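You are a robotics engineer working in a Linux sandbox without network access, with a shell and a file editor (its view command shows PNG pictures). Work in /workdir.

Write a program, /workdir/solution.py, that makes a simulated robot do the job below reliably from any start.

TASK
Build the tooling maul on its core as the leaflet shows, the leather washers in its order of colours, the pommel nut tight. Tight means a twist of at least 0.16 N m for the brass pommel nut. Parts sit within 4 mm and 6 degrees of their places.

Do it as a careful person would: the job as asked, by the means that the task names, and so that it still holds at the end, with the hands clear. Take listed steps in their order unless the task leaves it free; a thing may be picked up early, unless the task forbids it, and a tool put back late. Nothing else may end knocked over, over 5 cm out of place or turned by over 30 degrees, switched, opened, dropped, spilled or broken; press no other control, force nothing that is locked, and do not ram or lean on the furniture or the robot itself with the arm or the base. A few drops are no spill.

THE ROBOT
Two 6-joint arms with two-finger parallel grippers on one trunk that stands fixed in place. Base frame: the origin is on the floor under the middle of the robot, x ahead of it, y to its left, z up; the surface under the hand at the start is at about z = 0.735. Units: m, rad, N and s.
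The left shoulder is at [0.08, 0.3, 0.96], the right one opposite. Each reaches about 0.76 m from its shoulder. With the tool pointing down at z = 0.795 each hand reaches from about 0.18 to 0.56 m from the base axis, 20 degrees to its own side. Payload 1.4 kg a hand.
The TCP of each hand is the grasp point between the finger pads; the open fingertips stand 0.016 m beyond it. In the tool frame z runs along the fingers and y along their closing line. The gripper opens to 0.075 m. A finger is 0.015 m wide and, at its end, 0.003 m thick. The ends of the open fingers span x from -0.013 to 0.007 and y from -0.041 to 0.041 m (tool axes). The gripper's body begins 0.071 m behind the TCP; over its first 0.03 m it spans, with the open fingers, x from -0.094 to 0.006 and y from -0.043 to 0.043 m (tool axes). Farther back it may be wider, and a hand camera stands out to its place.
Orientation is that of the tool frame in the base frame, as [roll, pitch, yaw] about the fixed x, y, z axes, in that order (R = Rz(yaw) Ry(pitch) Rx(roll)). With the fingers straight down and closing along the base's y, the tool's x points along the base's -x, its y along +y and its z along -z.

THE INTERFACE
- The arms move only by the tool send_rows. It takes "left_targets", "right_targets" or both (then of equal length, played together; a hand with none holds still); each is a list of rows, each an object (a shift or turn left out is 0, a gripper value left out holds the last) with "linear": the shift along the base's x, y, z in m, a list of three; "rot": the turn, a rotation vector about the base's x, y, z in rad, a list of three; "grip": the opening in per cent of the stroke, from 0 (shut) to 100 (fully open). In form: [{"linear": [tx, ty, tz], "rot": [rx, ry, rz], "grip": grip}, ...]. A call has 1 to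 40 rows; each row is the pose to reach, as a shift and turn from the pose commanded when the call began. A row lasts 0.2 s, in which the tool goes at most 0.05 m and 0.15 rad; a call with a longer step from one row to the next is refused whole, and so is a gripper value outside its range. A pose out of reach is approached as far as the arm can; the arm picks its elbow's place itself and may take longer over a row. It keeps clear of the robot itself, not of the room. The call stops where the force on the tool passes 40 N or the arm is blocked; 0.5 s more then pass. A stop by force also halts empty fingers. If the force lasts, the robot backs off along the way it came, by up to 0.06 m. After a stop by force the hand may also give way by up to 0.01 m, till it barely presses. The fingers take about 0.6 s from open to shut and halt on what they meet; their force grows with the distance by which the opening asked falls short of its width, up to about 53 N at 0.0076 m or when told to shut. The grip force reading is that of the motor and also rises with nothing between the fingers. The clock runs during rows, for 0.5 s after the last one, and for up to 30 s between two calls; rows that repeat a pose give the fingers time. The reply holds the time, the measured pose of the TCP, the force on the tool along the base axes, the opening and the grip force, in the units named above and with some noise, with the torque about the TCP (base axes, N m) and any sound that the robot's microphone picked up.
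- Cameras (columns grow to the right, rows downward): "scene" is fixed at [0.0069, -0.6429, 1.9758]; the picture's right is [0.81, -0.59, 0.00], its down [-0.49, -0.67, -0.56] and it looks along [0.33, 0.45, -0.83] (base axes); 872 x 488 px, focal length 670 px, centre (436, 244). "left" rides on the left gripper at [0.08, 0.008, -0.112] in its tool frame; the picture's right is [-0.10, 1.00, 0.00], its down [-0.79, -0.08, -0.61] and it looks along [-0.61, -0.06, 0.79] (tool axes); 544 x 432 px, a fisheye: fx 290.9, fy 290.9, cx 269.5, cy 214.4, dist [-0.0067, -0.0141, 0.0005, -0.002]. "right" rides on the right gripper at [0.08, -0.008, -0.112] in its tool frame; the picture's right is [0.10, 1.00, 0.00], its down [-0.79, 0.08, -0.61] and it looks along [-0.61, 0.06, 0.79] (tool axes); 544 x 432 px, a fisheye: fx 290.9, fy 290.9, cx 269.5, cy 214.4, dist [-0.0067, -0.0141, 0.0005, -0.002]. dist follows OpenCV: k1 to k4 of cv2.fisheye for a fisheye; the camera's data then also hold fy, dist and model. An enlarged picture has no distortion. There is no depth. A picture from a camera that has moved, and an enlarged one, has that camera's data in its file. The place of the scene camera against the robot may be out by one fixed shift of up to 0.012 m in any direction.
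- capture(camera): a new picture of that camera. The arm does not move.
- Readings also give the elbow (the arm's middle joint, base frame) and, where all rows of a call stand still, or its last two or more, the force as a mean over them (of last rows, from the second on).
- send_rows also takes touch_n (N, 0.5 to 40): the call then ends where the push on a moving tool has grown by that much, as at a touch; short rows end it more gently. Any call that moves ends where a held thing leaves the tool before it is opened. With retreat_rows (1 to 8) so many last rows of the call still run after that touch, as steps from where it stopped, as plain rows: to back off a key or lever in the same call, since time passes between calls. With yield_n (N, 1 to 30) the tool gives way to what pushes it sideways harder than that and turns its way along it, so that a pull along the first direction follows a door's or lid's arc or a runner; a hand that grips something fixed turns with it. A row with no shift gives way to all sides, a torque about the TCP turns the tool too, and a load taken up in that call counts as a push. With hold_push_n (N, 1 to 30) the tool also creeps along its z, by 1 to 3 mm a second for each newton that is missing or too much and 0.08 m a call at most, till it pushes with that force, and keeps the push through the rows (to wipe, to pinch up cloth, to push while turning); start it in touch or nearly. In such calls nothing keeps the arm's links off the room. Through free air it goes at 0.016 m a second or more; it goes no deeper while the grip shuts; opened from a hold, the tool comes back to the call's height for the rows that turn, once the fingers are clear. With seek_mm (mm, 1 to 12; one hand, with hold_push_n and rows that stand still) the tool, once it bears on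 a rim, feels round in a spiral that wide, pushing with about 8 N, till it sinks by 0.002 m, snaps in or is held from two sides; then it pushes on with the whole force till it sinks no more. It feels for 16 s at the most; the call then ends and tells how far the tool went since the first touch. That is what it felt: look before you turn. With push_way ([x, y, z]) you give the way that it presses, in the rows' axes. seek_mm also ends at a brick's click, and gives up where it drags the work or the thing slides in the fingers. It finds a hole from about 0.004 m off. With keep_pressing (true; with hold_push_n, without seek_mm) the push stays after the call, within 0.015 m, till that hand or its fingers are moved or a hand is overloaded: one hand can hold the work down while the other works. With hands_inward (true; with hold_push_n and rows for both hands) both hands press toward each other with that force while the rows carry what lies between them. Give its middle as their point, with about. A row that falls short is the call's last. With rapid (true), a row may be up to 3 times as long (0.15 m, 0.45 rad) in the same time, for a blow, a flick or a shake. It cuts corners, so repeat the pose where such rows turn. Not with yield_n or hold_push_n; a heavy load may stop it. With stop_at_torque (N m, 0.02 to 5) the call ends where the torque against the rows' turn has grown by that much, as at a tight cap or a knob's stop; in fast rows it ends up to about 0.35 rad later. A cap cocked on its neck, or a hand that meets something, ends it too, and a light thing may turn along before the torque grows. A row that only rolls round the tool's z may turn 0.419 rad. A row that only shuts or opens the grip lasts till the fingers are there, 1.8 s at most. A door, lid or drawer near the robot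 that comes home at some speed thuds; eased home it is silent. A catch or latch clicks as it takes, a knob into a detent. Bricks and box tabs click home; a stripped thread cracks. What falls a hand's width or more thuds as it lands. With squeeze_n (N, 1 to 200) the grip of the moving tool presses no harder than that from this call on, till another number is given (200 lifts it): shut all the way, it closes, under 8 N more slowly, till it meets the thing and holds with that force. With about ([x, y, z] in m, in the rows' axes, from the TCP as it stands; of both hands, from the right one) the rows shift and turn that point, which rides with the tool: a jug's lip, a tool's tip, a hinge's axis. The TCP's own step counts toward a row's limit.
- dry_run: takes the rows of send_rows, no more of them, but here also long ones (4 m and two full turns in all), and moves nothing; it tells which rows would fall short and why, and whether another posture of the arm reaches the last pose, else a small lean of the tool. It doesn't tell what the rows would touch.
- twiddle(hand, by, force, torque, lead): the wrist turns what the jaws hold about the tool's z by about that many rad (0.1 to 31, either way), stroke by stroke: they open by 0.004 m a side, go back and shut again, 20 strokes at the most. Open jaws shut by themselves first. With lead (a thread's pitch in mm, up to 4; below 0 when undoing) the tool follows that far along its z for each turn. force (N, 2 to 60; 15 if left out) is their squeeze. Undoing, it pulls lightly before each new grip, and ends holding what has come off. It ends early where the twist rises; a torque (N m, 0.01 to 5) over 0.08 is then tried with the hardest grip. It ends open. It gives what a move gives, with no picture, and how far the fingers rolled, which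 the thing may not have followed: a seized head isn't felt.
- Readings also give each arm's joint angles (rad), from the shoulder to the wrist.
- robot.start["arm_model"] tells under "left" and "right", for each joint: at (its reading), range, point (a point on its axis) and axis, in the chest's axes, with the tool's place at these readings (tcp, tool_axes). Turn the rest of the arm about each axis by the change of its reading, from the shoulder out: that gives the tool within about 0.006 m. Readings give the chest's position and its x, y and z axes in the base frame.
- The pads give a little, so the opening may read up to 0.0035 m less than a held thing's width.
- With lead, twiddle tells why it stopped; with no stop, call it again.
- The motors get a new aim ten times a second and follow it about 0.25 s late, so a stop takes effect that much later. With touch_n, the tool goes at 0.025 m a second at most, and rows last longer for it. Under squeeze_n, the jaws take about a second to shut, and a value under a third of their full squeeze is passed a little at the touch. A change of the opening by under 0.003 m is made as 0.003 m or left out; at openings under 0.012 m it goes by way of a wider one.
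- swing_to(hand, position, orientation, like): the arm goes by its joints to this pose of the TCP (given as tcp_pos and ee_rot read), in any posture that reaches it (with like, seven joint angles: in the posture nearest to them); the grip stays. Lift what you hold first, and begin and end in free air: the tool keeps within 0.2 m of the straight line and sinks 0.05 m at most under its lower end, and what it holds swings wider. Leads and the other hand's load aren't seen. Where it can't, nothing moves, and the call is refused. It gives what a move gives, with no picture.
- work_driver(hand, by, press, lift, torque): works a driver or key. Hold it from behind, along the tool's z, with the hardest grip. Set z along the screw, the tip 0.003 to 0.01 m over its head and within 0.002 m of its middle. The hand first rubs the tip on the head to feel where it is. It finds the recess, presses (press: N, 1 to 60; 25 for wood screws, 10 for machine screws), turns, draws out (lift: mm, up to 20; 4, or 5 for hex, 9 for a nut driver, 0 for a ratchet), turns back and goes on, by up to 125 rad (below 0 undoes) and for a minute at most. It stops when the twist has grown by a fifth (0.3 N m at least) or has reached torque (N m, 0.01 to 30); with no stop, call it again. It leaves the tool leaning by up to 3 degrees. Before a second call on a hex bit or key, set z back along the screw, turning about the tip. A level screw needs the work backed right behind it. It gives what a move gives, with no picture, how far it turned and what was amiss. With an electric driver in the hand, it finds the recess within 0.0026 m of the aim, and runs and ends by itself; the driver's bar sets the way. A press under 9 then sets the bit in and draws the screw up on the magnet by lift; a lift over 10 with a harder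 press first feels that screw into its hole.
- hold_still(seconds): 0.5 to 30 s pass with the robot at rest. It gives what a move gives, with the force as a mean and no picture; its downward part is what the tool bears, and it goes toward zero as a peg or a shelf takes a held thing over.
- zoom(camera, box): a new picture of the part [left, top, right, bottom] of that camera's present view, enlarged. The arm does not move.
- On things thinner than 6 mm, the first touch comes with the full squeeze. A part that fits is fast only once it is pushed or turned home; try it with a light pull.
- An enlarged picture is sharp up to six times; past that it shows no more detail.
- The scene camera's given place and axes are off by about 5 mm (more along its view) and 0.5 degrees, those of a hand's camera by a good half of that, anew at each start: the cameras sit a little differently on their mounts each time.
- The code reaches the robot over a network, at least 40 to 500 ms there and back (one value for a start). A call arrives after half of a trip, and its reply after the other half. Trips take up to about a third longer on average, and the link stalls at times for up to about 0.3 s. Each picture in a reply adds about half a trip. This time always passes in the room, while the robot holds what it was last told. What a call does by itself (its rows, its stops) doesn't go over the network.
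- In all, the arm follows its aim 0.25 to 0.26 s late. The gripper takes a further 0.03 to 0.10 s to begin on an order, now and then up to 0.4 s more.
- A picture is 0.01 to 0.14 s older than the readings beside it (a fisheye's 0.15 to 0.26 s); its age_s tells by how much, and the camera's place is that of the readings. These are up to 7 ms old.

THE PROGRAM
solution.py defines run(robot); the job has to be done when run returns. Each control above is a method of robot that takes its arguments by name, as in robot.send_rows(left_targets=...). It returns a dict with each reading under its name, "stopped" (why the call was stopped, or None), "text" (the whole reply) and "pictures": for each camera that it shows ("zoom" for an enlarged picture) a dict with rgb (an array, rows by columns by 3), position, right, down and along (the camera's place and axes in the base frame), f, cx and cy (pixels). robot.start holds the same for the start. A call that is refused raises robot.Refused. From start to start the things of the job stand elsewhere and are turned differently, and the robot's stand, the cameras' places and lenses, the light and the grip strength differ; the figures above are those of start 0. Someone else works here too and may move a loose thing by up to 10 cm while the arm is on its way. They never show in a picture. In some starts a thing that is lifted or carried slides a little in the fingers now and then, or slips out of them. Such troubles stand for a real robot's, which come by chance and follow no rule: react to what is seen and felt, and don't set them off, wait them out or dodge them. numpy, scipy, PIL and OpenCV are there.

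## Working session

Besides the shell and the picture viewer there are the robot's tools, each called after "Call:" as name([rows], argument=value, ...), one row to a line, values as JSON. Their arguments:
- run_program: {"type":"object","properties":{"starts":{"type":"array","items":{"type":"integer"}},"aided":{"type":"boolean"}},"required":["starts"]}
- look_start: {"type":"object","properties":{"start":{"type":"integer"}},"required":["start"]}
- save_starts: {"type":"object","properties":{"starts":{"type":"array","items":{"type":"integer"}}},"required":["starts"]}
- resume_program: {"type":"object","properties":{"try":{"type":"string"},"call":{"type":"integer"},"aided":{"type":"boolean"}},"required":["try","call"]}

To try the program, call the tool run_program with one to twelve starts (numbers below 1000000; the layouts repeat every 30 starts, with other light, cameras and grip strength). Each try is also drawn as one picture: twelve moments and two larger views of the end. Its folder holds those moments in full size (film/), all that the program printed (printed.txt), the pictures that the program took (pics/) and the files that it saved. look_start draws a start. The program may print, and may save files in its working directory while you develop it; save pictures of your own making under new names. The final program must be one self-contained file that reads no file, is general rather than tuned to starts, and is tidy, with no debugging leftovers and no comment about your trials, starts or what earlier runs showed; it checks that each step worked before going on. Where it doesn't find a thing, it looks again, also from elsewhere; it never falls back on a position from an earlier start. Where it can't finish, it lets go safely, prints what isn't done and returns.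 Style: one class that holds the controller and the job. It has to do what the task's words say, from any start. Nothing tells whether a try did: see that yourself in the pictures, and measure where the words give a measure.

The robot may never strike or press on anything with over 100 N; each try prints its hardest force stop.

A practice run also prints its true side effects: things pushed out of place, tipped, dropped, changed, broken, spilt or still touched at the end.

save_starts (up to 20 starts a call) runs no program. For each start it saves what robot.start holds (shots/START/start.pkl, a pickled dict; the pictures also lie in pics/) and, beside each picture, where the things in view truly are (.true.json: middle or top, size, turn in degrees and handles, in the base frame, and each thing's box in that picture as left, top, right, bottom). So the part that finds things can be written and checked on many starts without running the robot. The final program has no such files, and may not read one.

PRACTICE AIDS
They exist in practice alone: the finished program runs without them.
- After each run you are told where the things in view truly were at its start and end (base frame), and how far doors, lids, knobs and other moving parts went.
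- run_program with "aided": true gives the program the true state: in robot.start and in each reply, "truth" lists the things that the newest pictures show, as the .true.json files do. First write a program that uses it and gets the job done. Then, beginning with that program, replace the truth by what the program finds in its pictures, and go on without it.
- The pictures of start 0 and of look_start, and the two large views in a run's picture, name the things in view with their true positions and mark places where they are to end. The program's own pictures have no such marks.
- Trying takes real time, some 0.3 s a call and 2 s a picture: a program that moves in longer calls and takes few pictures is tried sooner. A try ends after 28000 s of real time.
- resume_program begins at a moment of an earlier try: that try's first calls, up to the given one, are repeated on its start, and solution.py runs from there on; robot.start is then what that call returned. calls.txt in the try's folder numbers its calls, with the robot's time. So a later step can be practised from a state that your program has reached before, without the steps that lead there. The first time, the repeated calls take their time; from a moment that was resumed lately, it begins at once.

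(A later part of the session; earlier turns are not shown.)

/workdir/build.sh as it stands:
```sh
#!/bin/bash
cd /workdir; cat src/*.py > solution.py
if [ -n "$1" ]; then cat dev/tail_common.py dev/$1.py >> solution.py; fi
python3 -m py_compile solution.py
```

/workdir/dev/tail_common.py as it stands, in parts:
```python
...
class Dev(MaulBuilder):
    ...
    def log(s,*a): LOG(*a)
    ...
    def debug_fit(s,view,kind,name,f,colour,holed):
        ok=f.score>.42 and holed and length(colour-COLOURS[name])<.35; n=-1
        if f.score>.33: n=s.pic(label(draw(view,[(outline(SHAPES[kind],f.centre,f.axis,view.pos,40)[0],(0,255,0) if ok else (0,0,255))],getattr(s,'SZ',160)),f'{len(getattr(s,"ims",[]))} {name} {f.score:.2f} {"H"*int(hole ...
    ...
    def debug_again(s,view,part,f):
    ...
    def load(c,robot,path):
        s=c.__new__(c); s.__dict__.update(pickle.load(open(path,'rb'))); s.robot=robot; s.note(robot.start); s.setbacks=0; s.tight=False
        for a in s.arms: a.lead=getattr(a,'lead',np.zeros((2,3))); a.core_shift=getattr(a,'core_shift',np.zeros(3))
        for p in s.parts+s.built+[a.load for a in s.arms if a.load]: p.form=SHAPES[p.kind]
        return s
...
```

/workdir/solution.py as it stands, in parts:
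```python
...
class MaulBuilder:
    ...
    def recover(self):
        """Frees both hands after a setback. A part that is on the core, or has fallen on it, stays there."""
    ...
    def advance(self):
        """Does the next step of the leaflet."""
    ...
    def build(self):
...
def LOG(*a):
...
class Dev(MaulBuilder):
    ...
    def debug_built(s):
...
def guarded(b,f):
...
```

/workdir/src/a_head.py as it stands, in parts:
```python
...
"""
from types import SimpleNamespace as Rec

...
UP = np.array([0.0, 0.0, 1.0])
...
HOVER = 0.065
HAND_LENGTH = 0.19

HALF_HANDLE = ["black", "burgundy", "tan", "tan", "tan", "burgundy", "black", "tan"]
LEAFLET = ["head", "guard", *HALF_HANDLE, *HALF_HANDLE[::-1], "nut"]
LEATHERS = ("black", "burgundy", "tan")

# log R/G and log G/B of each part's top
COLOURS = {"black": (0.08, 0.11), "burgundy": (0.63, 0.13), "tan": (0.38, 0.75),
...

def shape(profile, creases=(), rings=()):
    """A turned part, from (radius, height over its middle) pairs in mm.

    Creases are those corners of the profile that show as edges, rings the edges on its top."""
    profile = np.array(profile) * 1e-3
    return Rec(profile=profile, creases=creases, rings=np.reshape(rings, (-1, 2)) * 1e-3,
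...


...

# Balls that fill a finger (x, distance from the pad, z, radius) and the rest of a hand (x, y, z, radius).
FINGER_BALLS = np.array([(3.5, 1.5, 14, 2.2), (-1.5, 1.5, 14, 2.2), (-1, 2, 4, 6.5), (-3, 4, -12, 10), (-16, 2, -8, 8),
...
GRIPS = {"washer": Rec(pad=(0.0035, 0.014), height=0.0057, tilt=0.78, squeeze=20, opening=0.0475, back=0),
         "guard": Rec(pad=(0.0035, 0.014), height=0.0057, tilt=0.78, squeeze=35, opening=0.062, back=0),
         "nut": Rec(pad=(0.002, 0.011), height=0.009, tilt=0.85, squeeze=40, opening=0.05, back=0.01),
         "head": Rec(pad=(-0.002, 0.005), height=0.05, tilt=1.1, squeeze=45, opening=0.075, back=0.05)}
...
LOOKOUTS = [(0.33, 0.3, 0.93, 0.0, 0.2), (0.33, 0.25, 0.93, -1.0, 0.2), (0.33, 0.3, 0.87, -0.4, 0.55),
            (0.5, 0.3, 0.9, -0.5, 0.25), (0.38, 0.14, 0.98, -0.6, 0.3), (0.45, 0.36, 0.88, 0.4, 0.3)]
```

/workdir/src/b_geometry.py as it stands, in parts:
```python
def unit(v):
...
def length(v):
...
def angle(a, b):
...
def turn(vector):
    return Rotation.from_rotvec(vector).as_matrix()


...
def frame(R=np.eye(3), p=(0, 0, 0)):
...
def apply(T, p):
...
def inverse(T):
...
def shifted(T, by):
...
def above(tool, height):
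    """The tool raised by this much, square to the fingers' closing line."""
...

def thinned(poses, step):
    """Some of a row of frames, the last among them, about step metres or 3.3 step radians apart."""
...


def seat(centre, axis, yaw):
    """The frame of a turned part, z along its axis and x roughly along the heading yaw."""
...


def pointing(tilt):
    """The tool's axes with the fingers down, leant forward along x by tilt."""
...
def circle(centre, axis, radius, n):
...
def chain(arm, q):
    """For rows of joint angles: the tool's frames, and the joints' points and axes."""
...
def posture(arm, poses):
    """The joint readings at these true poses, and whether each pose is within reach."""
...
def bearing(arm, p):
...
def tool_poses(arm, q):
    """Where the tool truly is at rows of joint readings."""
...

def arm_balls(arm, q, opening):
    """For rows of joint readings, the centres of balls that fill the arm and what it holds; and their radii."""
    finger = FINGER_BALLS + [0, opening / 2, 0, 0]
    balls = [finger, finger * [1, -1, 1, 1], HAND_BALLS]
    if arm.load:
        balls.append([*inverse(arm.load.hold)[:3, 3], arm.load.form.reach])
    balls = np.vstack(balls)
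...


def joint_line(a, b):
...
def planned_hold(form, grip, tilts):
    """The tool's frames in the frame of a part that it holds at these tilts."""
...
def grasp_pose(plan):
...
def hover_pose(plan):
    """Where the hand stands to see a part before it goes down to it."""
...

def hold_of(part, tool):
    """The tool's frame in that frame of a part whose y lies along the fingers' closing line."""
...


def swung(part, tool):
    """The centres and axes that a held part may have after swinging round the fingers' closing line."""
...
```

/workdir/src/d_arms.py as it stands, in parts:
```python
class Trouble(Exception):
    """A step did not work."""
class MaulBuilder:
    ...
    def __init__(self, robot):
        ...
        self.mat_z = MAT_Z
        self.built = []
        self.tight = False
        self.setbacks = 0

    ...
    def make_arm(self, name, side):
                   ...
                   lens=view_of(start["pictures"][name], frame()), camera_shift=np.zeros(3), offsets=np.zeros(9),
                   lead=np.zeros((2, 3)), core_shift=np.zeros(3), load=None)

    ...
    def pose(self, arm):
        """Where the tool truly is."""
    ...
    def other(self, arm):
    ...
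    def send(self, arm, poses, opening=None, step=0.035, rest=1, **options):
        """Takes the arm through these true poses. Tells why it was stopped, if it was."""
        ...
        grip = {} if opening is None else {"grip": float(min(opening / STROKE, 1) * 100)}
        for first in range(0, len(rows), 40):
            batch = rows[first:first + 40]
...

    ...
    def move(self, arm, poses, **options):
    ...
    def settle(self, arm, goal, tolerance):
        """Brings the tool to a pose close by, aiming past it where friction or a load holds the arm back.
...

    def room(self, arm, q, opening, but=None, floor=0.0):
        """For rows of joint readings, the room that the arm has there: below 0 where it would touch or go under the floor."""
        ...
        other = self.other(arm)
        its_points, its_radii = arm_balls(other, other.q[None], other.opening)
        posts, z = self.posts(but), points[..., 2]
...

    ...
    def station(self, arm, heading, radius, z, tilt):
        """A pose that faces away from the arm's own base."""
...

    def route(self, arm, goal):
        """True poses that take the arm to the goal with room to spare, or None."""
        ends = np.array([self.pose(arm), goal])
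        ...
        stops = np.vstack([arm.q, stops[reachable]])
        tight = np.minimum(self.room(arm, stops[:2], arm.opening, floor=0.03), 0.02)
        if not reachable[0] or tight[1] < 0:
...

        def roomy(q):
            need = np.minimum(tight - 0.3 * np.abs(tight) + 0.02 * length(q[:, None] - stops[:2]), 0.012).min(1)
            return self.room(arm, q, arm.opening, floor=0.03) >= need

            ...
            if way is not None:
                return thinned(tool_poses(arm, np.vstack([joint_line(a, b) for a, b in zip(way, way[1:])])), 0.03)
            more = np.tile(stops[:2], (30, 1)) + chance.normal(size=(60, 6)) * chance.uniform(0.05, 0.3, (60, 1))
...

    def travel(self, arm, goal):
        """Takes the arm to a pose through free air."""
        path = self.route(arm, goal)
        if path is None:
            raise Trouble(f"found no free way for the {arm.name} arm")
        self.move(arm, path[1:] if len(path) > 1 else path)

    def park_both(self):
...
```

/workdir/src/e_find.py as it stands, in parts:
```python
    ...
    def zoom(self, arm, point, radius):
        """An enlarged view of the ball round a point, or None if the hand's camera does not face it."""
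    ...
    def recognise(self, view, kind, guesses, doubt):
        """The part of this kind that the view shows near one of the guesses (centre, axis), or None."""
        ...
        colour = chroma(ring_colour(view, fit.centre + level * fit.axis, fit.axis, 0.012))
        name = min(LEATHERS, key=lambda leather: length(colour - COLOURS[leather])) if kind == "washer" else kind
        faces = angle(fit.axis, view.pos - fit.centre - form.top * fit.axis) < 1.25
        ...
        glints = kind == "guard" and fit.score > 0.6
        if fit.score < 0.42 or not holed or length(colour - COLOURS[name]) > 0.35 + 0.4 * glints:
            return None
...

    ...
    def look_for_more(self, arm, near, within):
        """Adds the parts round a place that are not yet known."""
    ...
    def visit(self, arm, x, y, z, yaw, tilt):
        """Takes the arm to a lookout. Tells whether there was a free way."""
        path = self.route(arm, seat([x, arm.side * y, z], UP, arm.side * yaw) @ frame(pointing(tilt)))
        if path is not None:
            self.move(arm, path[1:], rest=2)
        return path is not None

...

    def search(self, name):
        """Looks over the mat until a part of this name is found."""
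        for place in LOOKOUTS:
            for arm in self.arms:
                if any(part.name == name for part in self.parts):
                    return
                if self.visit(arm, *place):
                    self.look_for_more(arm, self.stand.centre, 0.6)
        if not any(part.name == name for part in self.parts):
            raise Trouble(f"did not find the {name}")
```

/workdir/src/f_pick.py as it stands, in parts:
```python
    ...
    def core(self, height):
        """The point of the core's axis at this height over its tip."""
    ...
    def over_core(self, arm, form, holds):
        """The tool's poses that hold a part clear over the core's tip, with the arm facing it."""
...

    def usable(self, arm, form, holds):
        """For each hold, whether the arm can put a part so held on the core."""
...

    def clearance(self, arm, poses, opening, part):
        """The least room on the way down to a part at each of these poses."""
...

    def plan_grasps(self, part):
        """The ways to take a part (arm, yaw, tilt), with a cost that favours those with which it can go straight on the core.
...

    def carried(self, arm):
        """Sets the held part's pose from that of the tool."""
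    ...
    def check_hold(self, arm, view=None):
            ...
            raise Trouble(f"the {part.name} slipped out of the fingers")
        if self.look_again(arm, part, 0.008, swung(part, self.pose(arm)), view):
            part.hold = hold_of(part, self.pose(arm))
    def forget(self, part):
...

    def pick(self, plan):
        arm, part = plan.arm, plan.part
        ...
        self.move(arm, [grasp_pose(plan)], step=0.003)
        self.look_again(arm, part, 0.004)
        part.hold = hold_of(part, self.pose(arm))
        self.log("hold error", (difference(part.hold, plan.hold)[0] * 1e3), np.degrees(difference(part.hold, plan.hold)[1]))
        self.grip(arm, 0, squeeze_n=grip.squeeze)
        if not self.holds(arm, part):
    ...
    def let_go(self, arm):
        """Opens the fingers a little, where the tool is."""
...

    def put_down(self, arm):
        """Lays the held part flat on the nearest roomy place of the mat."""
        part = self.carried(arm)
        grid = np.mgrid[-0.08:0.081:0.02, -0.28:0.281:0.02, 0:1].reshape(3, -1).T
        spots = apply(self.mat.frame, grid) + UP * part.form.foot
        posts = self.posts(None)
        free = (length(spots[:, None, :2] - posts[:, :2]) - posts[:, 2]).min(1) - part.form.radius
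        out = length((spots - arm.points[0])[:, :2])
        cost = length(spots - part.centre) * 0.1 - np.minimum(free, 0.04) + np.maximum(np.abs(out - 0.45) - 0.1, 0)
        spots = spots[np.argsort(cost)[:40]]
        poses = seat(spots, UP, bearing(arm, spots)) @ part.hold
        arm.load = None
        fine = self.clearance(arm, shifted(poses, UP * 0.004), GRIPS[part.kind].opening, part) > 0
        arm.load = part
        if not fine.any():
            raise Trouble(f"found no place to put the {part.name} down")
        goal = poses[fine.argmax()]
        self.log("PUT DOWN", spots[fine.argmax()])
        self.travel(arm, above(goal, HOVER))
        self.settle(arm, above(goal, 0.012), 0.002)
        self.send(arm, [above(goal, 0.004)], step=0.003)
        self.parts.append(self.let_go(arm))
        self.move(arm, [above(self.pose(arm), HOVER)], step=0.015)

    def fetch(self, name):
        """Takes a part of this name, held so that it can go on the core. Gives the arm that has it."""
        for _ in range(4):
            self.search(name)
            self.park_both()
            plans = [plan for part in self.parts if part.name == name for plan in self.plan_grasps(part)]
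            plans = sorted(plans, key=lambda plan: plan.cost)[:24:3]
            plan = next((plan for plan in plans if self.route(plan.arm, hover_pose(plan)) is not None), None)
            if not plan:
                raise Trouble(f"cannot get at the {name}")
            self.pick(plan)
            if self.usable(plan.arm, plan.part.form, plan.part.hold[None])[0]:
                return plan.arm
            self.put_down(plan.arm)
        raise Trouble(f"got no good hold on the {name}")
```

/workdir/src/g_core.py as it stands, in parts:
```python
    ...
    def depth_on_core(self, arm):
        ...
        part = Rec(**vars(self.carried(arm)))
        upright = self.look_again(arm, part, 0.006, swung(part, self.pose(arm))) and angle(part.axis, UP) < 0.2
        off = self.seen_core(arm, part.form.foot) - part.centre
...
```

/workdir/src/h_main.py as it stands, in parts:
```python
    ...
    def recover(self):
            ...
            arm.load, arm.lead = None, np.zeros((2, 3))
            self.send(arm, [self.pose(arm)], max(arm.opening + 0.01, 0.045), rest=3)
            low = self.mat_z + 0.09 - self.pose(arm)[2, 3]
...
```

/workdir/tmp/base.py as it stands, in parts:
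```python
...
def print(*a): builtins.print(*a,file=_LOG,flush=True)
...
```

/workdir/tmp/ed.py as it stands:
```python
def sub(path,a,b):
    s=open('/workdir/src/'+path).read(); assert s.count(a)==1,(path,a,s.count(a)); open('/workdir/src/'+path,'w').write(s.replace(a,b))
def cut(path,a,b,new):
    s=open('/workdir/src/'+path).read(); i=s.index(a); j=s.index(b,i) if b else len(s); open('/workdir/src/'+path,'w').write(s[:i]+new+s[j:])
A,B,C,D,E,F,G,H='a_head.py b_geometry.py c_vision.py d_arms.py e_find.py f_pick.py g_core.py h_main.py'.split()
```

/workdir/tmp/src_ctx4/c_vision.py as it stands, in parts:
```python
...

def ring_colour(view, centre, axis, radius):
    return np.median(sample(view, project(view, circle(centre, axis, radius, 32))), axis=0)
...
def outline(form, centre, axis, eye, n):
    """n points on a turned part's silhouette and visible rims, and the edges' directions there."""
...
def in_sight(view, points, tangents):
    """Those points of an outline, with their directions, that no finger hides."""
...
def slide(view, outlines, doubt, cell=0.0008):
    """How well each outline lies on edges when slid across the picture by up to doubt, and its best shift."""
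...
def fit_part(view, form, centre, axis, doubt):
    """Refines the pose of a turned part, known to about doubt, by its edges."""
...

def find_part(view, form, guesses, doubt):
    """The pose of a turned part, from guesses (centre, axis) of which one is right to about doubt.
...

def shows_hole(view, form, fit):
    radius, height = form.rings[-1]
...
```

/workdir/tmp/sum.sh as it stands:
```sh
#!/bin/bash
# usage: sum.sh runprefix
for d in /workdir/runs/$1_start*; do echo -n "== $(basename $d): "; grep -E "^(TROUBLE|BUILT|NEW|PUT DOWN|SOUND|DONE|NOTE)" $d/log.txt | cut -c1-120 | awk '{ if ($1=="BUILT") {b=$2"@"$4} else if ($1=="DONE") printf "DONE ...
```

View /workdir/tmp/v.png

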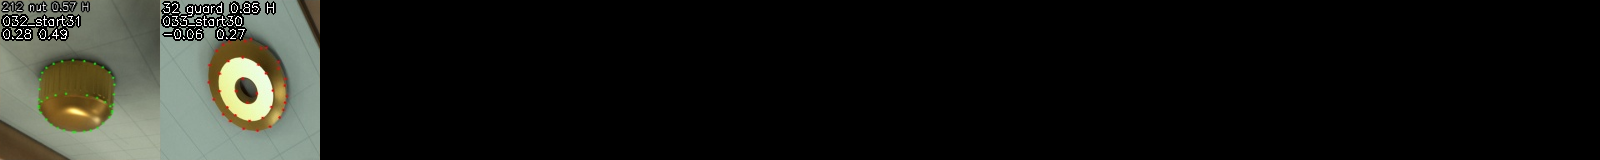

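```bash
cd /workdir && cp -r src tmp/src_033 && cat > tmp/e.py <<'E'
exec(open('/workdir/tmp/ed.py').read())
cut(A,"# log R/G and log G/B","\n\ndef shape",'''# log R/G and log G/B of each part's top where its colour is deepest; a sheen pales it
COLOURS = {"black": (0.17, 0.17), "burgundy": (0.95, 0.2), "tan": (0.5, 1.15),
           "guard": (0.37, 1.1), "nut": (0.37, 1.1), "head": (0.14, 0.22), "stand": (0.14, 0.17)}
''')
sub(A,"HAND_LENGTH = 0.19\n","HAND_LENGTH = 0.19\nBENT = 0.88  # with the elbow straighter than this, an arm lags and misreads forces\n")
sub(A,"# Balls that fill a finger","FINGERTIP = np.array([0.005, 0, 0.0155])\n\n# Balls that fill a finger")
cut(B,"def thinned(","def seat(","")
sub(B,"def arm_balls(arm, q, opening):\n    \"\"\"For rows of joint readings, the centres of balls that fill the arm and what it holds; and their radii.\"\"\"",
 "def arm_balls(arm, q, opening, but):\n    \"\"\"For rows of joint readings, the centres of balls that fill the arm and what it holds; and their radii.\"\"\"")
sub(B,"    if arm.load:\n        balls.append","    if arm.load and arm.load is not but:\n        balls.append")
sub(B,"def hold_of(",'''def finger_holds(part):
    """The shut hand's frames in the frame of a part that it drags: by its hole, or pushing against its side."""
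    R = (pointing(np.radians([25, 35, 45, 55, 62]))[:, None] @ turn(np.outer([0, -1, 1], UP))).reshape(-1, 3, 3)
    beside, low = part.form.radius + 0.008, 0.007 - part.form.foot
    tips = [(0, 0, part.form.top - 0.003)] if part.kind in ("washer", "guard") else [(0, beside, low), (0, -beside, low)]
    return np.vstack([frame(R, tip - R @ FINGERTIP) for tip in tips])


def stretch(arm, poses):
    """For each pose, how much straighter the elbow is than the arm works well with."""
    q, reachable = posture(arm, poses)
    return np.where(reachable, np.maximum(BENT - q[:, 2], 0), np.inf)


def hold_of(''')
sub(C,"def ring_colour(",'''def unlike(colour, name):
    return length(colour - np.outer(np.linspace(0.45, 1, 12), COLOURS[name])).min()


def ring_colour(''')
cut(C,"def find_part(","def shows_hole",'''def find_part(view, form, guesses, doubt, pull=0):
    """The pose of a turned part, from guesses (centre, axis) of which one is right to about doubt.

    The first guess is the likeliest: it is always tried, and a fit loses pull in score for each metre off it."""
    def fit(centre, axis, reach):
        found = fit_part(view, form, centre, axis, reach)
        found.score -= pull * (length(found.centre - guesses[0][0]) + 0.015 * angle(found.axis, guesses[0][1]))
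        return found

    def best_of(*fits):
        return max(fits, key=lambda found: found.score)

    scores, shifts = slide(view, [in_sight(view, *outline(form, *guess, view.pos, 64)) for guess in guesses], doubt)
    tried = dict.fromkeys([0, *np.argsort(-scores)[:2]])
    best = best_of(fit(*guesses[0], 0.002),
                   *(fit(guesses[i][0] + shifts[i], guesses[i][1], reach) for i in tried for reach in (0.001, 0.003)))
    if 0.28 < best.score < 0.62:
        sight = unit(best.centre - view.pos)
        best = best_of(best, *(fit(best.centre + farther * sight, unit(best.axis + lean * sight), 0.0012)
                               for farther in (-0.004, 0.004) for lean in (-0.04, 0.04)))
    return best_of(best, fit(best.centre, best.axis, 0.002))


''')
sub(D,"load=None)","load=None, shut=False)")
sub(D,"        self.built = []\n","        self.built = []\n        self.expected = len(LEAFLET)\n")
sub(D,"        for first in range(0, len(rows), 40):","        arm.shut = arm.shut if opening is None else opening == 0\n        for first in range(0, len(rows), 40):")
sub(D,"arm_balls(arm, q, opening)","arm_balls(arm, q, opening, but)")
sub(D,"arm_balls(other, other.q[None], other.opening)","arm_balls(other, other.q[None], other.opening, but)")
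sub(D,"return thinned(tool_poses(arm, np.vstack([joint_line(a, b) for a, b in zip(way, way[1:])])), 0.03)","return tool_poses(arm, np.vstack([joint_line(a, b)[:0:-4][::-1] for a, b in zip(way, way[1:])]))")
sub(D,"self.move(arm, path[1:] if len(path) > 1 else path)","self.move(arm, path, rest=2)")
sub(D,"    def room(self,",'''    def gap(self, part, spots):
        """How far a part would be from the next thing, or from the mat's edge, at each of these places."""
        posts = self.posts(part)
        things = (length(spots[..., None, :2] - posts[:, :2]) - posts[:, 2]).min(-1)
        edge = (self.mat.half - np.abs(apply(inverse(self.mat.frame), spots)[..., :2])).min(-1)
        return np.minimum(things, edge) - part.form.radius

    def room(self,''')
sub(E,"self.move(arm, path[1:], rest=2)","self.move(arm, path, rest=2)")
sub(E,"key=lambda leather: length(colour - COLOURS[leather]))","key=lambda leather: unlike(colour, leather))")
sub(E,"length(colour - COLOURS[name]) > 0.35 + 0.4 * glints","unlike(colour, name) > 0.27 + 0.4 * glints")
cut(E,"    def search(",None,'''    def search(self, name):
        """Looks over the mat while parts are missing. Gives those of this name; others are sought only once."""
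        def known():
            return [part for part in self.parts if part.name == name]

        for place, arm in product(LOOKOUTS, self.arms):
            if known() and len(self.parts + self.built) >= self.expected:
                break
            if self.visit(arm, *place):
                self.look_for_more(arm, self.stand.centre, 0.6)
        self.expected = min(len(self.parts + self.built), len(LEAFLET))
        if not known():
            raise Trouble(f"did not find the {name}")
        return known()

''')
sub(A,"from types import","from itertools import product\nfrom types import")
cut(F,"    def usable(","    def clearance",'')
cut(F,"    def plan_grasps(","    def carried(",'''    def plans(self, part, arm, holds, opening, but):
        """The ways in which an arm can come down to a part with one of these holds.

        Their cost favours room, a bent elbow and facing the part; after setbacks, another yaw."""
        turns = np.radians(np.arange(-90, 91, 10))
        yaws = bearing(arm, part.centre) + turns
        poses = (seat(part.centre, part.axis, yaws)[:, None] @ holds).reshape(-1, 4, 4)
        room = self.clearance(arm, poses, opening, but)
        fine = np.flatnonzero(room > 0)
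        if not len(fine):
            return []
        y, h = np.divmod(fine, len(holds))
        cost = (0.003 / (room[fine] + 0.001) + 2 * stretch(arm, poses[fine]) + length((part.centre - arm.points[0])[:2])
                + (turns[y] - 0.6 * np.sin(2 * (self.setbacks // 2))) ** 2
                + 2 * np.abs(angle(holds[h, :3, 2], -UP) - GRIPS[part.kind].tilt) + np.abs(holds[h, 2, 1]))
        return [Rec(part=part, arm=arm, opening=opening, yaw=yaw, hold=hold, cost=its, index=i)
                for yaw, hold, its, i in zip(yaws[y], holds[h], cost, h)]

    def plan_grasps(self, part):
        """The ways to take a part; those with which it cannot go straight on the core cost much more."""
        grip, grasps = GRIPS[part.kind], []
        holds = planned_hold(part.form, grip, np.radians(np.arange(0, 71, 5)))
        for arm in self.arms:
            awkward = stretch(arm, self.over_core(arm, part.form, holds)) > 0
            for plan in self.plans(part, arm, holds, grip.opening, part):
                plan.cost += 10 * awkward[plan.index]
                grasps.append(plan)
        return grasps

    def grasp_room(self, arm, part, spots):
        """The room that an arm has for taking a part from each of these places, if it is about to face them."""
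        grip = GRIPS[part.kind]
        poses = seat(spots, UP, bearing(arm, spots) + np.c_[[-0.5, 0, 0.5]]) @ planned_hold(part.form, grip, grip.tilt)
        poses = poses.reshape(-1, 4, 4)
        room = np.where(stretch(arm, poses) < 0.2, self.clearance(arm, poses, grip.opening, part), -1)
        return room.reshape(3, -1).max(0)

    def plan_drags(self, part):
        """The ways to slide a part with the shut fingertips to a place from which it can be taken."""
        ends = np.vstack([circle([*part.centre[:2], self.mat_z + part.form.foot], UP, far, 12) for far in (0.03, 0.05, 0.08)])
        clear = self.gap(part, np.linspace(part.centre, ends, 8)).min(0) > min(self.gap(part, part.centre), 0.004) - 0.001
        ways = (ends - part.centre)[clear & (np.max([self.grasp_room(arm, part, ends) for arm in self.arms], axis=0) > 0.006)]
        hooked, drags = part.kind in ("washer", "guard"), []
        for arm in self.arms if len(ways) else ():
            plans = self.plans(part, arm, finger_holds(part), 0, part if hooked else None)
            for plan in sorted(plans, key=lambda plan: plan.cost)[:24:2]:
                start = grasp_pose(plan)
                fine = np.all([self.clearance(arm, shifted(start, share * ways), 0, part) > 0 for share in (0.5, 1)], axis=0)
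                fine &= hooked | (angle(ways, (part.centre - apply(start, FINGERTIP)) * [1, 1, 0]) < 0.35)
                if fine.any():
                    plan.way = ways[fine.argmax()]
                    plan.cost += 10 * length(plan.way)
                    drags.append(plan)
        return drags

    def best_plan(self, plans):
        """One of the cheapest plans to which there is a free way, or None."""
        plans = sorted(plans, key=lambda plan: plan.cost)[:24:3]
        return next((plan for plan in plans if self.route(plan.arm, hover_pose(plan), plan.opening) is not None), None)

    def look_again(self, arm, part, doubt, others=(), view=None, pull=0):
        """Corrects a part's pose by a close look, trying other guesses (centre, axis) too. Tells whether it was there."""
        view = view or self.zoom(arm, part.centre, part.form.reach + doubt)
        seen = view and find_part(view, part.form, [(part.centre, part.axis), *others], doubt, pull)
        self.debug_again(view, part, seen)
        if not seen or seen.score < 0.3:
            return False
        part.centre, part.axis, part.score = seen.centre, seen.axis, seen.score
        return True

''')
sub(D,'''    def route(self, arm, goal):
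        """True poses that take the arm to the goal with room to spare, or None."""''','''    def route(self, arm, goal, opening):
        """True poses that take the arm to the goal with room to spare, or None."""''')
sub(D,"self.room(arm, stops[:2], arm.opening, floor=0.03)","self.room(arm, stops[:2], opening, floor=0.03)")
sub(D,"self.room(arm, q, arm.opening, floor=0.03)","self.room(arm, q, opening, floor=0.03)")
sub(D,"path = self.route(arm, goal)","path = self.route(arm, goal, arm.opening)")
sub(E,"@ frame(pointing(tilt)))\n","@ frame(pointing(tilt)), arm.opening)\n")
sub(F,"self.look_again(arm, part, 0.008, swung(part, self.pose(arm)), view):","self.look_again(arm, part, 0.008, swung(part, self.pose(arm)), view, pull=20):")
sub(G,"self.look_again(arm, part, 0.006, swung(part, self.pose(arm))) and","self.look_again(arm, part, 0.006, swung(part, self.pose(arm)), pull=20) and")
cut(F,"    def pick(","        self.look_again(arm, part, 0.004)",'''    def reach_for(self, plan):
        """Brings the hand down to a part, looking at it on the way."""
        arm, part = plan.arm, plan.part
        self.log("PICK", part.name, part.centre, arm.name, np.degrees([plan.yaw - bearing(arm, part.centre), angle(plan.hold[:3, 2], -UP), plan.hold[2, 1]]), plan.cost, getattr(plan, "way", ""))
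        self.grip(arm, plan.opening)
        self.travel(arm, hover_pose(plan))
        view = self.zoom(arm, part.centre, part.form.reach + 0.012)
        seen = view and self.recognise(view, part.kind, [(part.centre, part.axis)], 0.012)
        if not seen or seen.name != part.name:
            self.forget(part)
            raise Trouble(f"the {part.name} is no longer where it was")
        part.centre, part.axis = seen.centre, seen.axis
        self.look_for_more(arm, part.centre, 0.08)
        if self.clearance(arm, grasp_pose(plan)[None], arm.opening, part)[0] < -0.003:
            raise Trouble(f"there is no room to reach the {part.name} as planned")
        if GRIPS[part.kind].back:
            self.move(arm, [above(grasp_pose(plan), HOVER)])
        self.settle(arm, above(grasp_pose(plan), 0.012), 0.001)
        if not self.look_again(arm, part, 0.005):
            raise Trouble(f"lost sight of the {part.name}")
        self.move(arm, [grasp_pose(plan)], step=0.003)

    def drag(self, plan):
        arm, part = plan.arm, plan.part
        self.reach_for(plan)
        end = shifted(grasp_pose(plan), plan.way)
        self.move(arm, shifted(np.array([grasp_pose(plan), end]), -0.003 * UP), step=0.005)
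        part.centre, part.axis = part.centre + plan.way, UP
        self.move(arm, [above(end, HOVER)], step=0.01)
        self.look_again(arm, part, 0.012)

    def pick(self, plan):
        arm, part = plan.arm, plan.part
        self.reach_for(plan)
''')
sub(F,"squeeze_n=grip.squeeze","squeeze_n=GRIPS[part.kind].squeeze")
cut(F,"    def put_down(",None,'''    def put_down(self, arm):
        """Lays the held part on a roomy place of the mat, if possible where the arm nearer to the core can take it."""
        part = self.carried(arm)
        spots = apply(self.mat.frame, np.mgrid[-0.2:0.21:0.02, -0.4:0.41:0.02, 0:1].reshape(3, -1).T) + UP * part.form.foot
        spots = spots[self.gap(part, spots) > 0.012]
        nearer = min(self.arms, key=lambda arm: length(self.core(0) - arm.points[0]))
        cost = (0.05 * length(spots - part.centre) - np.minimum(self.gap(part, spots), 0.03)
                - np.minimum(self.grasp_room(nearer, part, spots), 0.015))
        for lean in (0, 0.15, 0.3, 0.5):
            hold = frame(turn([0, lean, 0]), UP * part.form.radius * lean) @ part.hold
            poses = seat(spots, UP, bearing(arm, spots)) @ hold
            fine = (self.clearance(arm, poses, GRIPS[part.kind].opening, part) > 0.002) & (stretch(arm, poses) < 0.2)
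            if fine.any():
                break
        else:
            raise Trouble(f"found no place to put the {part.name} down")
        goal = poses[fine][cost[fine].argmin()]
        self.log("PUT DOWN", goal[:3, 3], lean)
        self.travel(arm, above(goal, HOVER))
        self.settle(arm, above(goal, 0.012), 0.002)
        self.send(arm, [above(goal, 0.002)], step=0.003)
        self.parts.append(self.let_go(arm))
        part.centre[2], part.axis = self.mat_z + part.form.foot, UP
        self.move(arm, [above(self.pose(arm), HOVER)], step=0.015)

    def fetch(self, name):
        """Takes a part of this name, held so that it can go on the core. Gives the arm that has it."""
        for _ in range(5):
            parts = self.search(name)
            self.park_both()
            plan = self.best_plan([plan for part in parts for plan in self.plan_grasps(part)])
            if plan:
                self.pick(plan)
                if stretch(plan.arm, self.over_core(plan.arm, plan.part.form, plan.part.hold[None]))[0] < 0.15:
                    return plan.arm
                self.put_down(plan.arm)
                continue
            plan = self.best_plan([plan for part in parts for plan in self.plan_drags(part)])
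            if not plan:
                raise Trouble(f"cannot get at the {name}")
            self.drag(plan)
        raise Trouble(f"got no good hold on the {name}")

''')
sub(H,"self.send(arm, [self.pose(arm)], max(arm.opening + 0.01, 0.045), rest=3)","self.send(arm, [self.pose(arm)], arm.opening + 0.015 * (arm.shut and arm.opening > 0.005), rest=3)")
E
python3 tmp/e.py && sed -i 's/length(colour-COLOURS\[name\])<.35/unlike(colour,name)<.27/; s/s.setbacks=0; s.tight=False/s.setbacks=0; s.tight=False; s.expected=19/; s/for a in s.arms: a.lead=/for a in s.arms: a.shut=False; a.lead=/' dev/tail_common.py && ./build.sh t_all && cat > tmp/a.py <<'E'
exec(open('/workdir/dev/lib.py').read())
b=load('033_start35/state14'); b.setbacks=0
for a in b.arms:
    T=b.station(a,.2*a.side,.28,.93,.4); a.q=posture(a,T[None])[0][0]; a.read=chain(a,a.q[None])[0][0]; a.shut=False
print(b.mat.half,b.mat.frame[:2,3])
for p in b.parts:
    t=time.time(); g=b.plan_grasps(p); t1=time.time(); print(p.name,p.centre,len(g),min([x.cost for x in g],default=None),round(t1-t,1))
    d=b.plan_drags(p); pl=b.best_plan(d)
    print('   drags',len(d),round(time.time()-t1,1),pl and (pl.arm.name,np.degrees([pl.yaw-bearing(pl.arm,p.centre),angle(pl.hold[:3,2],-UP),pl.hold[2,1]]),pl.way,pl.cost))
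E
python3 tmp/a.py
```

```text
[0.173  0.3695] [ 0.4968 -0.0421]
burgundy [ 0.516  -0.129   0.7477] 107 0.9252079130776985 0.4Traceback (most recent call last):
  File "/workdir/tmp/a.py", line 8, in <module>
    d=b.plan_drags(p); pl=b.best_plan(d)
  File "<string>", line 1012, in plan_drags
  File "<string>", line 1003, in grasp_room
  File "<string>", line 153, in seat
  File "<string>", line 101, in turn
  File "scipy/spatial/transform/_rotation.pyx", line 1280, in scipy.spatial.transform._rotation.Rotation.from_rotvec
ValueError: Expected `rot_vec` to have shape (3,) or (N, 3), got (3, 36, 3)
```

```bash
cd /workdir && cat > tmp/e.py <<'E'
exec(open('/workdir/tmp/ed.py').read())
sub(A,"return Rotation.from_rotvec(vector).as_matrix()","return Rotation.from_rotvec(np.reshape(vector, (-1, 3))).as_matrix().reshape(*np.shape(vector), 3)")
E
grep -n "def turn" src/*.py; python3 tmp/e.py; python3 tmp/a.py
```

```text
src/b_geometry.py:14:def turn(vector):
[0.173  0.3695] [ 0.4968 -0.0421]
burgundy [ 0.516  -0.129   0.7477] 107 0.9252079130776985 0.4Traceback (most recent call last):
  File "/workdir/tmp/e.py", line 2, in <module>
    sub(A,"return Rotation.from_rotvec(vector).as_matrix()","return Rotation.from_rotvec(np.reshape(vector, (-1, 3))).as_matrix().reshape(*np.shape(vector), 3)")
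    ~~~^^^^^^^^^^^^^^^^^^^^^^^^^^^^^^^^^^^^^^^^^^^^^^^^^^^^^^^^^^^^^^^^^^^^^^^^^^^^^^^^^^^^^^^^^^^^^^^^^^^^^^^^^^^^^^^^^^^^^^^^^^^^^^^^^^^^^^^^^^^^^^^^^^^^^^^^^^
  File "<string>", line 2, in sub
AssertionError: ('a_head.py', 'return Rotation.from_rotvec(vector).as_matrix()', 0)
Traceback (most recent call last):
  File "/workdir/tmp/a.py", line 8, in <module>
    d=b.plan_drags(p); pl=b.best_plan(d)
  File "<string>", line 1012, in plan_drags
  File "<string>", line 1003, in grasp_room
  File "<string>", line 153, in seat
  File "<string>", line 101, in turn
  File "scipy/spatial/transform/_rotation.pyx", line 1280, in scipy.spatial.transform._rotation.Rotation.from_rotvec
ValueError: Expected `rot_vec` to have shape (3,) or (N, 3), got (3, 36, 3)
```

```bash
cd /workdir && sed -i 's/sub(A,/sub(B,/' tmp/e.py; python3 tmp/e.py; python3 tmp/a.py
```

```text
[0.173  0.3695] [ 0.4968 -0.0421]
burgundy [ 0.516  -0.129   0.7477] 107 0.9252079130776985 0.4
   drags 21 2.0 ('right', array([ 0., 45.,  0.]), array([0.03  , 0.    , 0.0001]), np.float64(0.9408627320751308))
tan [ 0.5725 -0.0506  0.7483] 0 None 0.2
   drags 19 1.6 ('right', array([20.    , 45.    , 34.0916]), array([ 0.03  ,  0.    , -0.0005]), np.float64(1.9501000123967933))
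nut [ 0.3144 -0.2877  0.7533] 118 1.5675741605284104 0.4Traceback (most recent call last):
  File "/workdir/tmp/a.py", line 8, in <module>
    d=b.plan_drags(p); pl=b.best_plan(d)
  File "<string>", line 1015, in plan_drags
  File "<string>", line 978, in plans
  File "<string>", line 965, in clearance
AttributeError: 'NoneType' object has no attribute 'kind'
```

```bash
cd /workdir && cat > tmp/e.py <<'E'
exec(open('/workdir/tmp/ed.py').read())
cut(B,"def finger_holds","def stretch",'''def finger_holds(part):
    """The shut hand's frames in the frame of a part that it drags by its hole, or else pushes by its side.

    A hand that is rolled has its camera off the table, so it can lie flatter and reach farther."""
    R = pointing(np.radians([25, 35, 45, 55, 62]))
    if part.kind in FLAT:
        R = np.vstack([R @ turn(roll * UP) for roll in (0, -1, 1)])
        return frame(R, (part.form.top - 0.003) * UP - R @ FINGERTIP)
    return np.vstack([frame(R, [0, side * (part.form.radius + 0.008), 0.007 - part.form.foot] - R @ FINGERTIP) for side in (1, -1)])


''')
sub(A,'LEATHERS = ("black", "burgundy", "tan")\n','LEATHERS = ("black", "burgundy", "tan")\nFLAT = ("washer", "guard")\n')
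sub(F,"def plans(self, part, arm, holds, opening, but):","def plans(self, part, arm, holds, opening):")
sub(F,"room = self.clearance(arm, poses, opening, but)","room = self.clearance(arm, poses, opening, part)")
sub(F,"self.plans(part, arm, holds, grip.opening, part)","self.plans(part, arm, holds, grip.opening)")
sub(F,'''        hooked, drags = part.kind in ("washer", "guard"), []\n''','''        drags = []\n''')
sub(F,'''            plans = self.plans(part, arm, finger_holds(part), 0, part if hooked else None)
            for plan in sorted(plans, key=lambda plan: plan.cost)[:24:2]:''','''            for plan in sorted(self.plans(part, arm, finger_holds(part), 0), key=lambda plan: plan.cost)[:48:3]:''')
sub(F,"fine &= hooked | (","fine &= (part.kind in FLAT) | (")
E
python3 tmp/e.py; cat > tmp/a.py <<'E'
exec(open('/workdir/dev/lib.py').read())
def prep(p):
    b=load(p); b.setbacks=0
    for a in b.arms:
        T=b.station(a,.2*a.side,.28,.93,.4); a.q=posture(a,T[None])[0][0]; a.read=chain(a,a.q[None])[0][0]; a.shut=False
    return b
def show(b,p):
    g=b.best_plan(b.plan_grasps(p))
    if g: return 'g' if g.cost<10 else 'h'
    pl=b.best_plan(b.plan_drags(p))
    return '-' if not pl else 'D' if abs(pl.hold[2,1])<.1 else 'R'
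b=prep('033_start35/state14')
for kind in ('washer','nut'):
  p=[q for q in b.parts if q.kind==kind][0]; b2=prep('033_start35/state14'); b2.parts=[p]; p.axis=UP
  for x in (0.57,0.58,0.595,0.62,0.645):
    row=''
    for y in np.arange(-0.12,0.04,0.02):
        p.centre=np.array([x,y,b.mat_z+p.form.foot])
        row+=show(b2,p) if b2.gap(p,p.centre)>-0.002 else ' '
    print(kind,x,row,flush=True)
E
time python3 tmp/a.py
```

```text
washer 0.57 gggDRDgg
washer 0.58 ggggDDgg
washer 0.595 gggggggg
washer 0.62 gggggggg
washer 0.645 gggggggg
nut 0.57 ggh---gg
nut 0.58 gggh--gg
nut 0.595 gggggggg
nut 0.62 gggggggg
nut 0.645 gggggggg<string>:90: RuntimeWarning: invalid value encountered in divide

real	0m32.481s
user	0m31.808s
sys	0m0.757s
```

```bash
cd /workdir && cat > tmp/e.py <<'E'
exec(open('/workdir/tmp/ed.py').read())
sub(B,'''    return np.vstack([frame(R, [0, side * (part.form.radius + 0.008), 0.007 - part.form.foot] - R @ FINGERTIP) for side in (1, -1)])
''','''    tips = circle((0.007 - part.form.foot) * UP, UP, part.form.radius + 0.012, 8)[2:7]
    return np.vstack([frame(R[2:3], tip - R[2:3] @ FINGERTIP) for tip in tips])
''')
sub(F,"fine &= (part.kind in FLAT) | (angle(ways, (part.centre - apply(start, FINGERTIP)) * [1, 1, 0]) < 0.35)",'''if part.kind not in FLAT:
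                    fine &= angle(ways, (part.centre - apply(start, FINGERTIP)) * [1, 1, 0]) < 0.3''')
sub(F,"                    plan.cost += 10 * length(plan.way)\n","                    plan.cost += 10 * length(plan.way)\n")
E
python3 tmp/e.py; sed -i "s/for kind in ('washer','nut')/for kind in ('nut',)/; s/(0.57,0.58,0.595,0.62,0.645)/(0.57,0.58)/" tmp/a.py; time python3 tmp/a.py; ls runs | grep start24
```

```text
nut 0.57 gghD--gg
nut 0.58 ggghD-gg
009_start24
real	0m8.437s
user	0m8.435s
sys	0m0.172s
```

```bash
cd /workdir && cat > tmp/b.py <<'E'
exec(open('/workdir/tmp/a.py').read().split("b=prep")[0])
b=prep('033_start35/state14'); p=[q for q in b.parts if q.kind=='nut'][0]; b.parts=[p]; p.axis=UP
for c in ((0.57,-0.04),(0.58,-0.02)):
  p.centre=np.array([*c,b.mat_z+p.form.foot]); part=p; self=b
  ends = np.vstack([circle([*part.centre[:2], self.mat_z + part.form.foot], UP, far, 12) for far in (0.03, 0.05, 0.08)])
  clear = self.gap(part, np.linspace(part.centre, ends, 8)).min(0) > min(self.gap(part, part.centre), 0.004) - 0.001
  gr=np.max([self.grasp_room(arm, part, ends) for arm in self.arms], axis=0)
  print(clear.reshape(3,12)*1,(gr.reshape(3,12)*1e3).clip(-9).round(),sep='\n')
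  for arm in b.arms:
    pl=sorted(b.plans(p,arm,finger_holds(p),0),key=lambda x:x.cost); print(arm.name,[(round(np.degrees(x.yaw)),int(x.index)) for x in pl])
E
python3 tmp/b.py
```

```text
[[1 1 1 1 0 0 0 0 0 1 1 1]
 [1 1 1 1 0 0 0 0 0 1 1 1]
 [1 1 1 1 0 0 0 0 0 1 1 1]]
[[ 6.  4. -2. -9. -9. -9. -9. -9. -9. -9. -5.  2.]
 [12. 12. 12.  1. -9. -9. -9. -9. -9. -6.  9. 12.]
 [ 0. 12. 12. 12.  1. -9. -9. -9. -8. 12. 12. 12.]]
left [(-54, 0), (-54, 1), (-44, 0), (-64, 0), (-64, 1), (-44, 1), (-74, 1), (-74, 2), (-84, 2), (-74, 0), (-64, 2)]
right [(57, 4), (57, 3), (47, 4), (67, 4), (67, 3), (47, 3), (77, 3), (77, 4), (77, 2), (87, 2), (87, 3), (67, 2), (97, 2)]
[[1 1 1 1 1 0 0 0 0 1 1 1]
 [1 1 1 1 1 0 0 0 0 1 1 1]
 [0 0 1 1 1 0 0 0 0 1 1 0]]
[[12. 12. 12.  7. -4. -9. -9. -9. -9. -9.  0.  9.]
 [12. 12. 12. 12.  4. -9. -9. -9. -9. -6.  9. 12.]
 [-9.  3. 12. 12. 12. -8. -9. -9. -9.  6. 12.  4.]]
left [(-32, 0), (-42, 0), (-42, 1), (-32, 1), (-52, 0), (-52, 1), (-52, 2), (-22, 0), (-62, 1), (-62, 0), (-62, 2), (-42, 2), (-72, 1), (-72, 2), (-82, 2), (-72, 0), (-72, 3), (-82, 3), (-22, 1), (-92, 3), (-82, 1)]
right [(58, 4), (68, 4), (68, 3), (58, 3), (78, 3), (78, 2), (48, 4), (78, 4), (88, 2), (-22, 0), (68, 2), (-22, 1), (98, 1)]
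```

```bash
cd /workdir && sed -i 's/key=lambda plan: plan.cost)\[:48:3\]/key=lambda plan: plan.cost)[:40]/' src/f_pick.py && time python3 tmp/a.py && cat > dev/t_res.py <<'E'
def run(robot):
    b=Dev.load(robot,STATE); b.SZ=192
    def job():
        if UPTO:
            while len(b.built)<UPTO:
                try:
                    if b.setbacks: b.recover()
                    b.advance(); b.setbacks=0; b.debug_built()
                except Trouble as t:
                    LOG('TROUBLE',t); b.setbacks+=1
                    if b.setbacks>3: raise
        else: b.build()
        LOG('DONE',b.calls)
    guarded(b,job)
E
cat > res.sh <<'E'
#!/bin/bash
# res.sh run N [upto] -> builds a resume program; prints the call
cd /workdir; ./build.sh t_res; echo "STATE='/workdir/runs/$1/state$2.pkl'; UPTO=${3:-0}" >> solution.py
grep -E "^(BUILT $2 |SAVED)" runs/$1/log.txt
E
chmod +x res.sh; ./res.sh 033_start35 14 15
```

```text
nut 0.57 gghDDDgg
nut 0.58 ggghDDgg
SAVED at call 235
BUILT 14 call 651 cpu 84
real	0m13.501s
user	0m13.476s
sys	0m0.208s
```

Call:
resume_program(try="033_start35", call=651)

```text
start 35: the program ran to its end; ended at 994 s after 92 calls; force stops 0; side effects: none; picture: runs/034_start35/film.png
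truly, at the start (base frame, m): cream maul head middle [0.624, 0.11, 0.777], turned -61.0 degrees; brass guard middle [0.465, -0.208, 0.75], turned 38.0 degrees; black leather washer middle [0.647, 0.26, 0.748], turned 103.0 degrees; burgundy leather washer middle [0.606, -0.252, 0.748], turned 34.0 degrees; tan leather washer middle [0.389, 0.073, 0.748], turned -151.0 degrees; tan leather washer middle [0.383, -0.386, 0.748], turned 52.0 degrees; tan leather washer middle [0.572, -0.051, 0.748], turned 76.0 degrees; burgundy leather washer middle [0.418, -0.097, 0.748], turned 97.0 degrees; black leather washer middle [0.338, -0.014, 0.748], turned -50.0 degrees; tan leather washer middle [0.422, 0.196, 0.748], turned -170.0 degrees; tan leather washer middle [0.575, 0.326, 0.748], turned -68.0 degrees; black leather washer middle [0.501, -0.28, 0.748], turned 89.0 degrees; burgundy leather washer middle [0.515, -0.129, 0.748], turned 38.0 degrees; tan leather washer middle [0.444, 0.301, 0.748], turned 8.0 degrees; tan leather washer middle [0.644, -0.124, 0.748], turned -113.0 degrees; tan leather washer middle [0.5, 0.28, 0.748], turned 26.0 degrees
truly, at the end (base frame, m): cream maul head middle [0.5, -0.043, 0.801], turned -81.0 degrees; brass guard middle [0.5, -0.043, 0.84], turned 66.0 degrees; black leather washer middle [0.647, 0.26, 0.748], turned 103.0 degrees; burgundy leather washer middle [0.5, -0.043, 0.929], turned 53.0 degrees; tan leather washer middle [0.5, -0.043, 0.881], turned -150.0 degrees; tan leather washer middle [0.5, -0.043, 0.866], turned 98.0 degrees; tan leather washer middle [0.572, -0.051, 0.748], turned 76.0 degrees; burgundy leather washer middle [0.5, -0.043, 0.858], turned 101.0 degrees; black leather washer middle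 [0.5, -0.043, 0.897], turned -66.0 degrees; tan leather washer middle [0.5, -0.043, 0.874], turned 165.0 degrees; tan leather washer middle [0.5, -0.043, 0.937], turned -151.0 degrees; black leather washer middle [0.5, -0.043, 0.921], turned 98.0 degrees; burgundy leather washer middle [0.515, -0.129, 0.748], turned 38.0 degrees; tan leather washer middle [0.5, -0.043, 0.905], turned -40.0 degrees; tan leather washer middle [0.5, -0.043, 0.945], turned -100.0 degrees; tan leather washer middle [0.5, -0.043, 0.913], turned -15.0 degrees
```

```bash
cd /workdir && tmp/sum.sh 034; tail -1 runs/034_start35/calls.txt; ./res.sh 034_start35 15 16
```

```text
== 034_start35: 
  [after ] NEW tan [ 0.6439 -0.1221  0.7468] DONE@743 last 15@743
743 993.6 s zoom
BUILT 15 call 743 cpu 16
```

Call:
resume_program(try="034_start35", call=743)

```text
start 35: the program ran to its end; ended at 1075 s after 43 calls; force stops 0; side effects: none; picture: runs/035_start35/film.png
truly, at the start (base frame, m): cream maul head middle [0.624, 0.11, 0.777], turned -61.0 degrees; brass guard middle [0.465, -0.208, 0.75], turned 38.0 degrees; black leather washer middle [0.647, 0.26, 0.748], turned 103.0 degrees; burgundy leather washer middle [0.606, -0.252, 0.748], turned 34.0 degrees; tan leather washer middle [0.389, 0.073, 0.748], turned -151.0 degrees; tan leather washer middle [0.383, -0.386, 0.748], turned 52.0 degrees; tan leather washer middle [0.572, -0.051, 0.748], turned 76.0 degrees; burgundy leather washer middle [0.418, -0.097, 0.748], turned 97.0 degrees; black leather washer middle [0.338, -0.014, 0.748], turned -50.0 degrees; tan leather washer middle [0.422, 0.196, 0.748], turned -170.0 degrees; tan leather washer middle [0.575, 0.326, 0.748], turned -68.0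 degrees; black leather washer middle [0.501, -0.28, 0.748], turned 89.0 degrees; burgundy leather washer middle [0.515, -0.129, 0.748], turned 38.0 degrees; tan leather washer middle [0.444, 0.301, 0.748], turned 8.0 degrees; tan leather washer middle [0.644, -0.124, 0.748], turned -113.0 degrees; tan leather washer middle [0.5, 0.28, 0.748], turned 26.0 degrees
truly, at the end (base frame, m): cream maul head middle [0.5, -0.043, 0.801], turned -81.0 degrees; brass guard middle [0.5, -0.043, 0.84], turned 66.0 degrees; black leather washer middle [0.647, 0.26, 0.748], turned 103.0 degrees; burgundy leather washer middle [0.5, -0.043, 0.929], turned 53.0 degrees; tan leather washer middle [0.5, -0.043, 0.881], turned -150.0 degrees; tan leather washer middle [0.5, -0.043, 0.866], turned 98.0 degrees; tan leather washer middle [0.5, -0.043, 0.953], turned 100.0 degrees; burgundy leather washer middle [0.5, -0.043, 0.858], turned 101.0 degrees; black leather washer middle [0.5, -0.043, 0.897], turned -66.0 degrees; tan leather washer middle [0.5, -0.043, 0.874], turned 165.0 degrees; tan leather washer middle [0.5, -0.043, 0.937], turned -151.0 degrees; black leather washer middle [0.5, -0.043, 0.921], turned 98.0 degrees; burgundy leather washer middle [0.515, -0.129, 0.748], turned 38.0 degrees; tan leather washer middle [0.5, -0.043, 0.905], turned -40.0 degrees; tan leather washer middle [0.5, -0.043, 0.945], turned -100.0 degrees; tan leather washer middle [0.5, -0.043, 0.913], turned -15.0 degrees
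```

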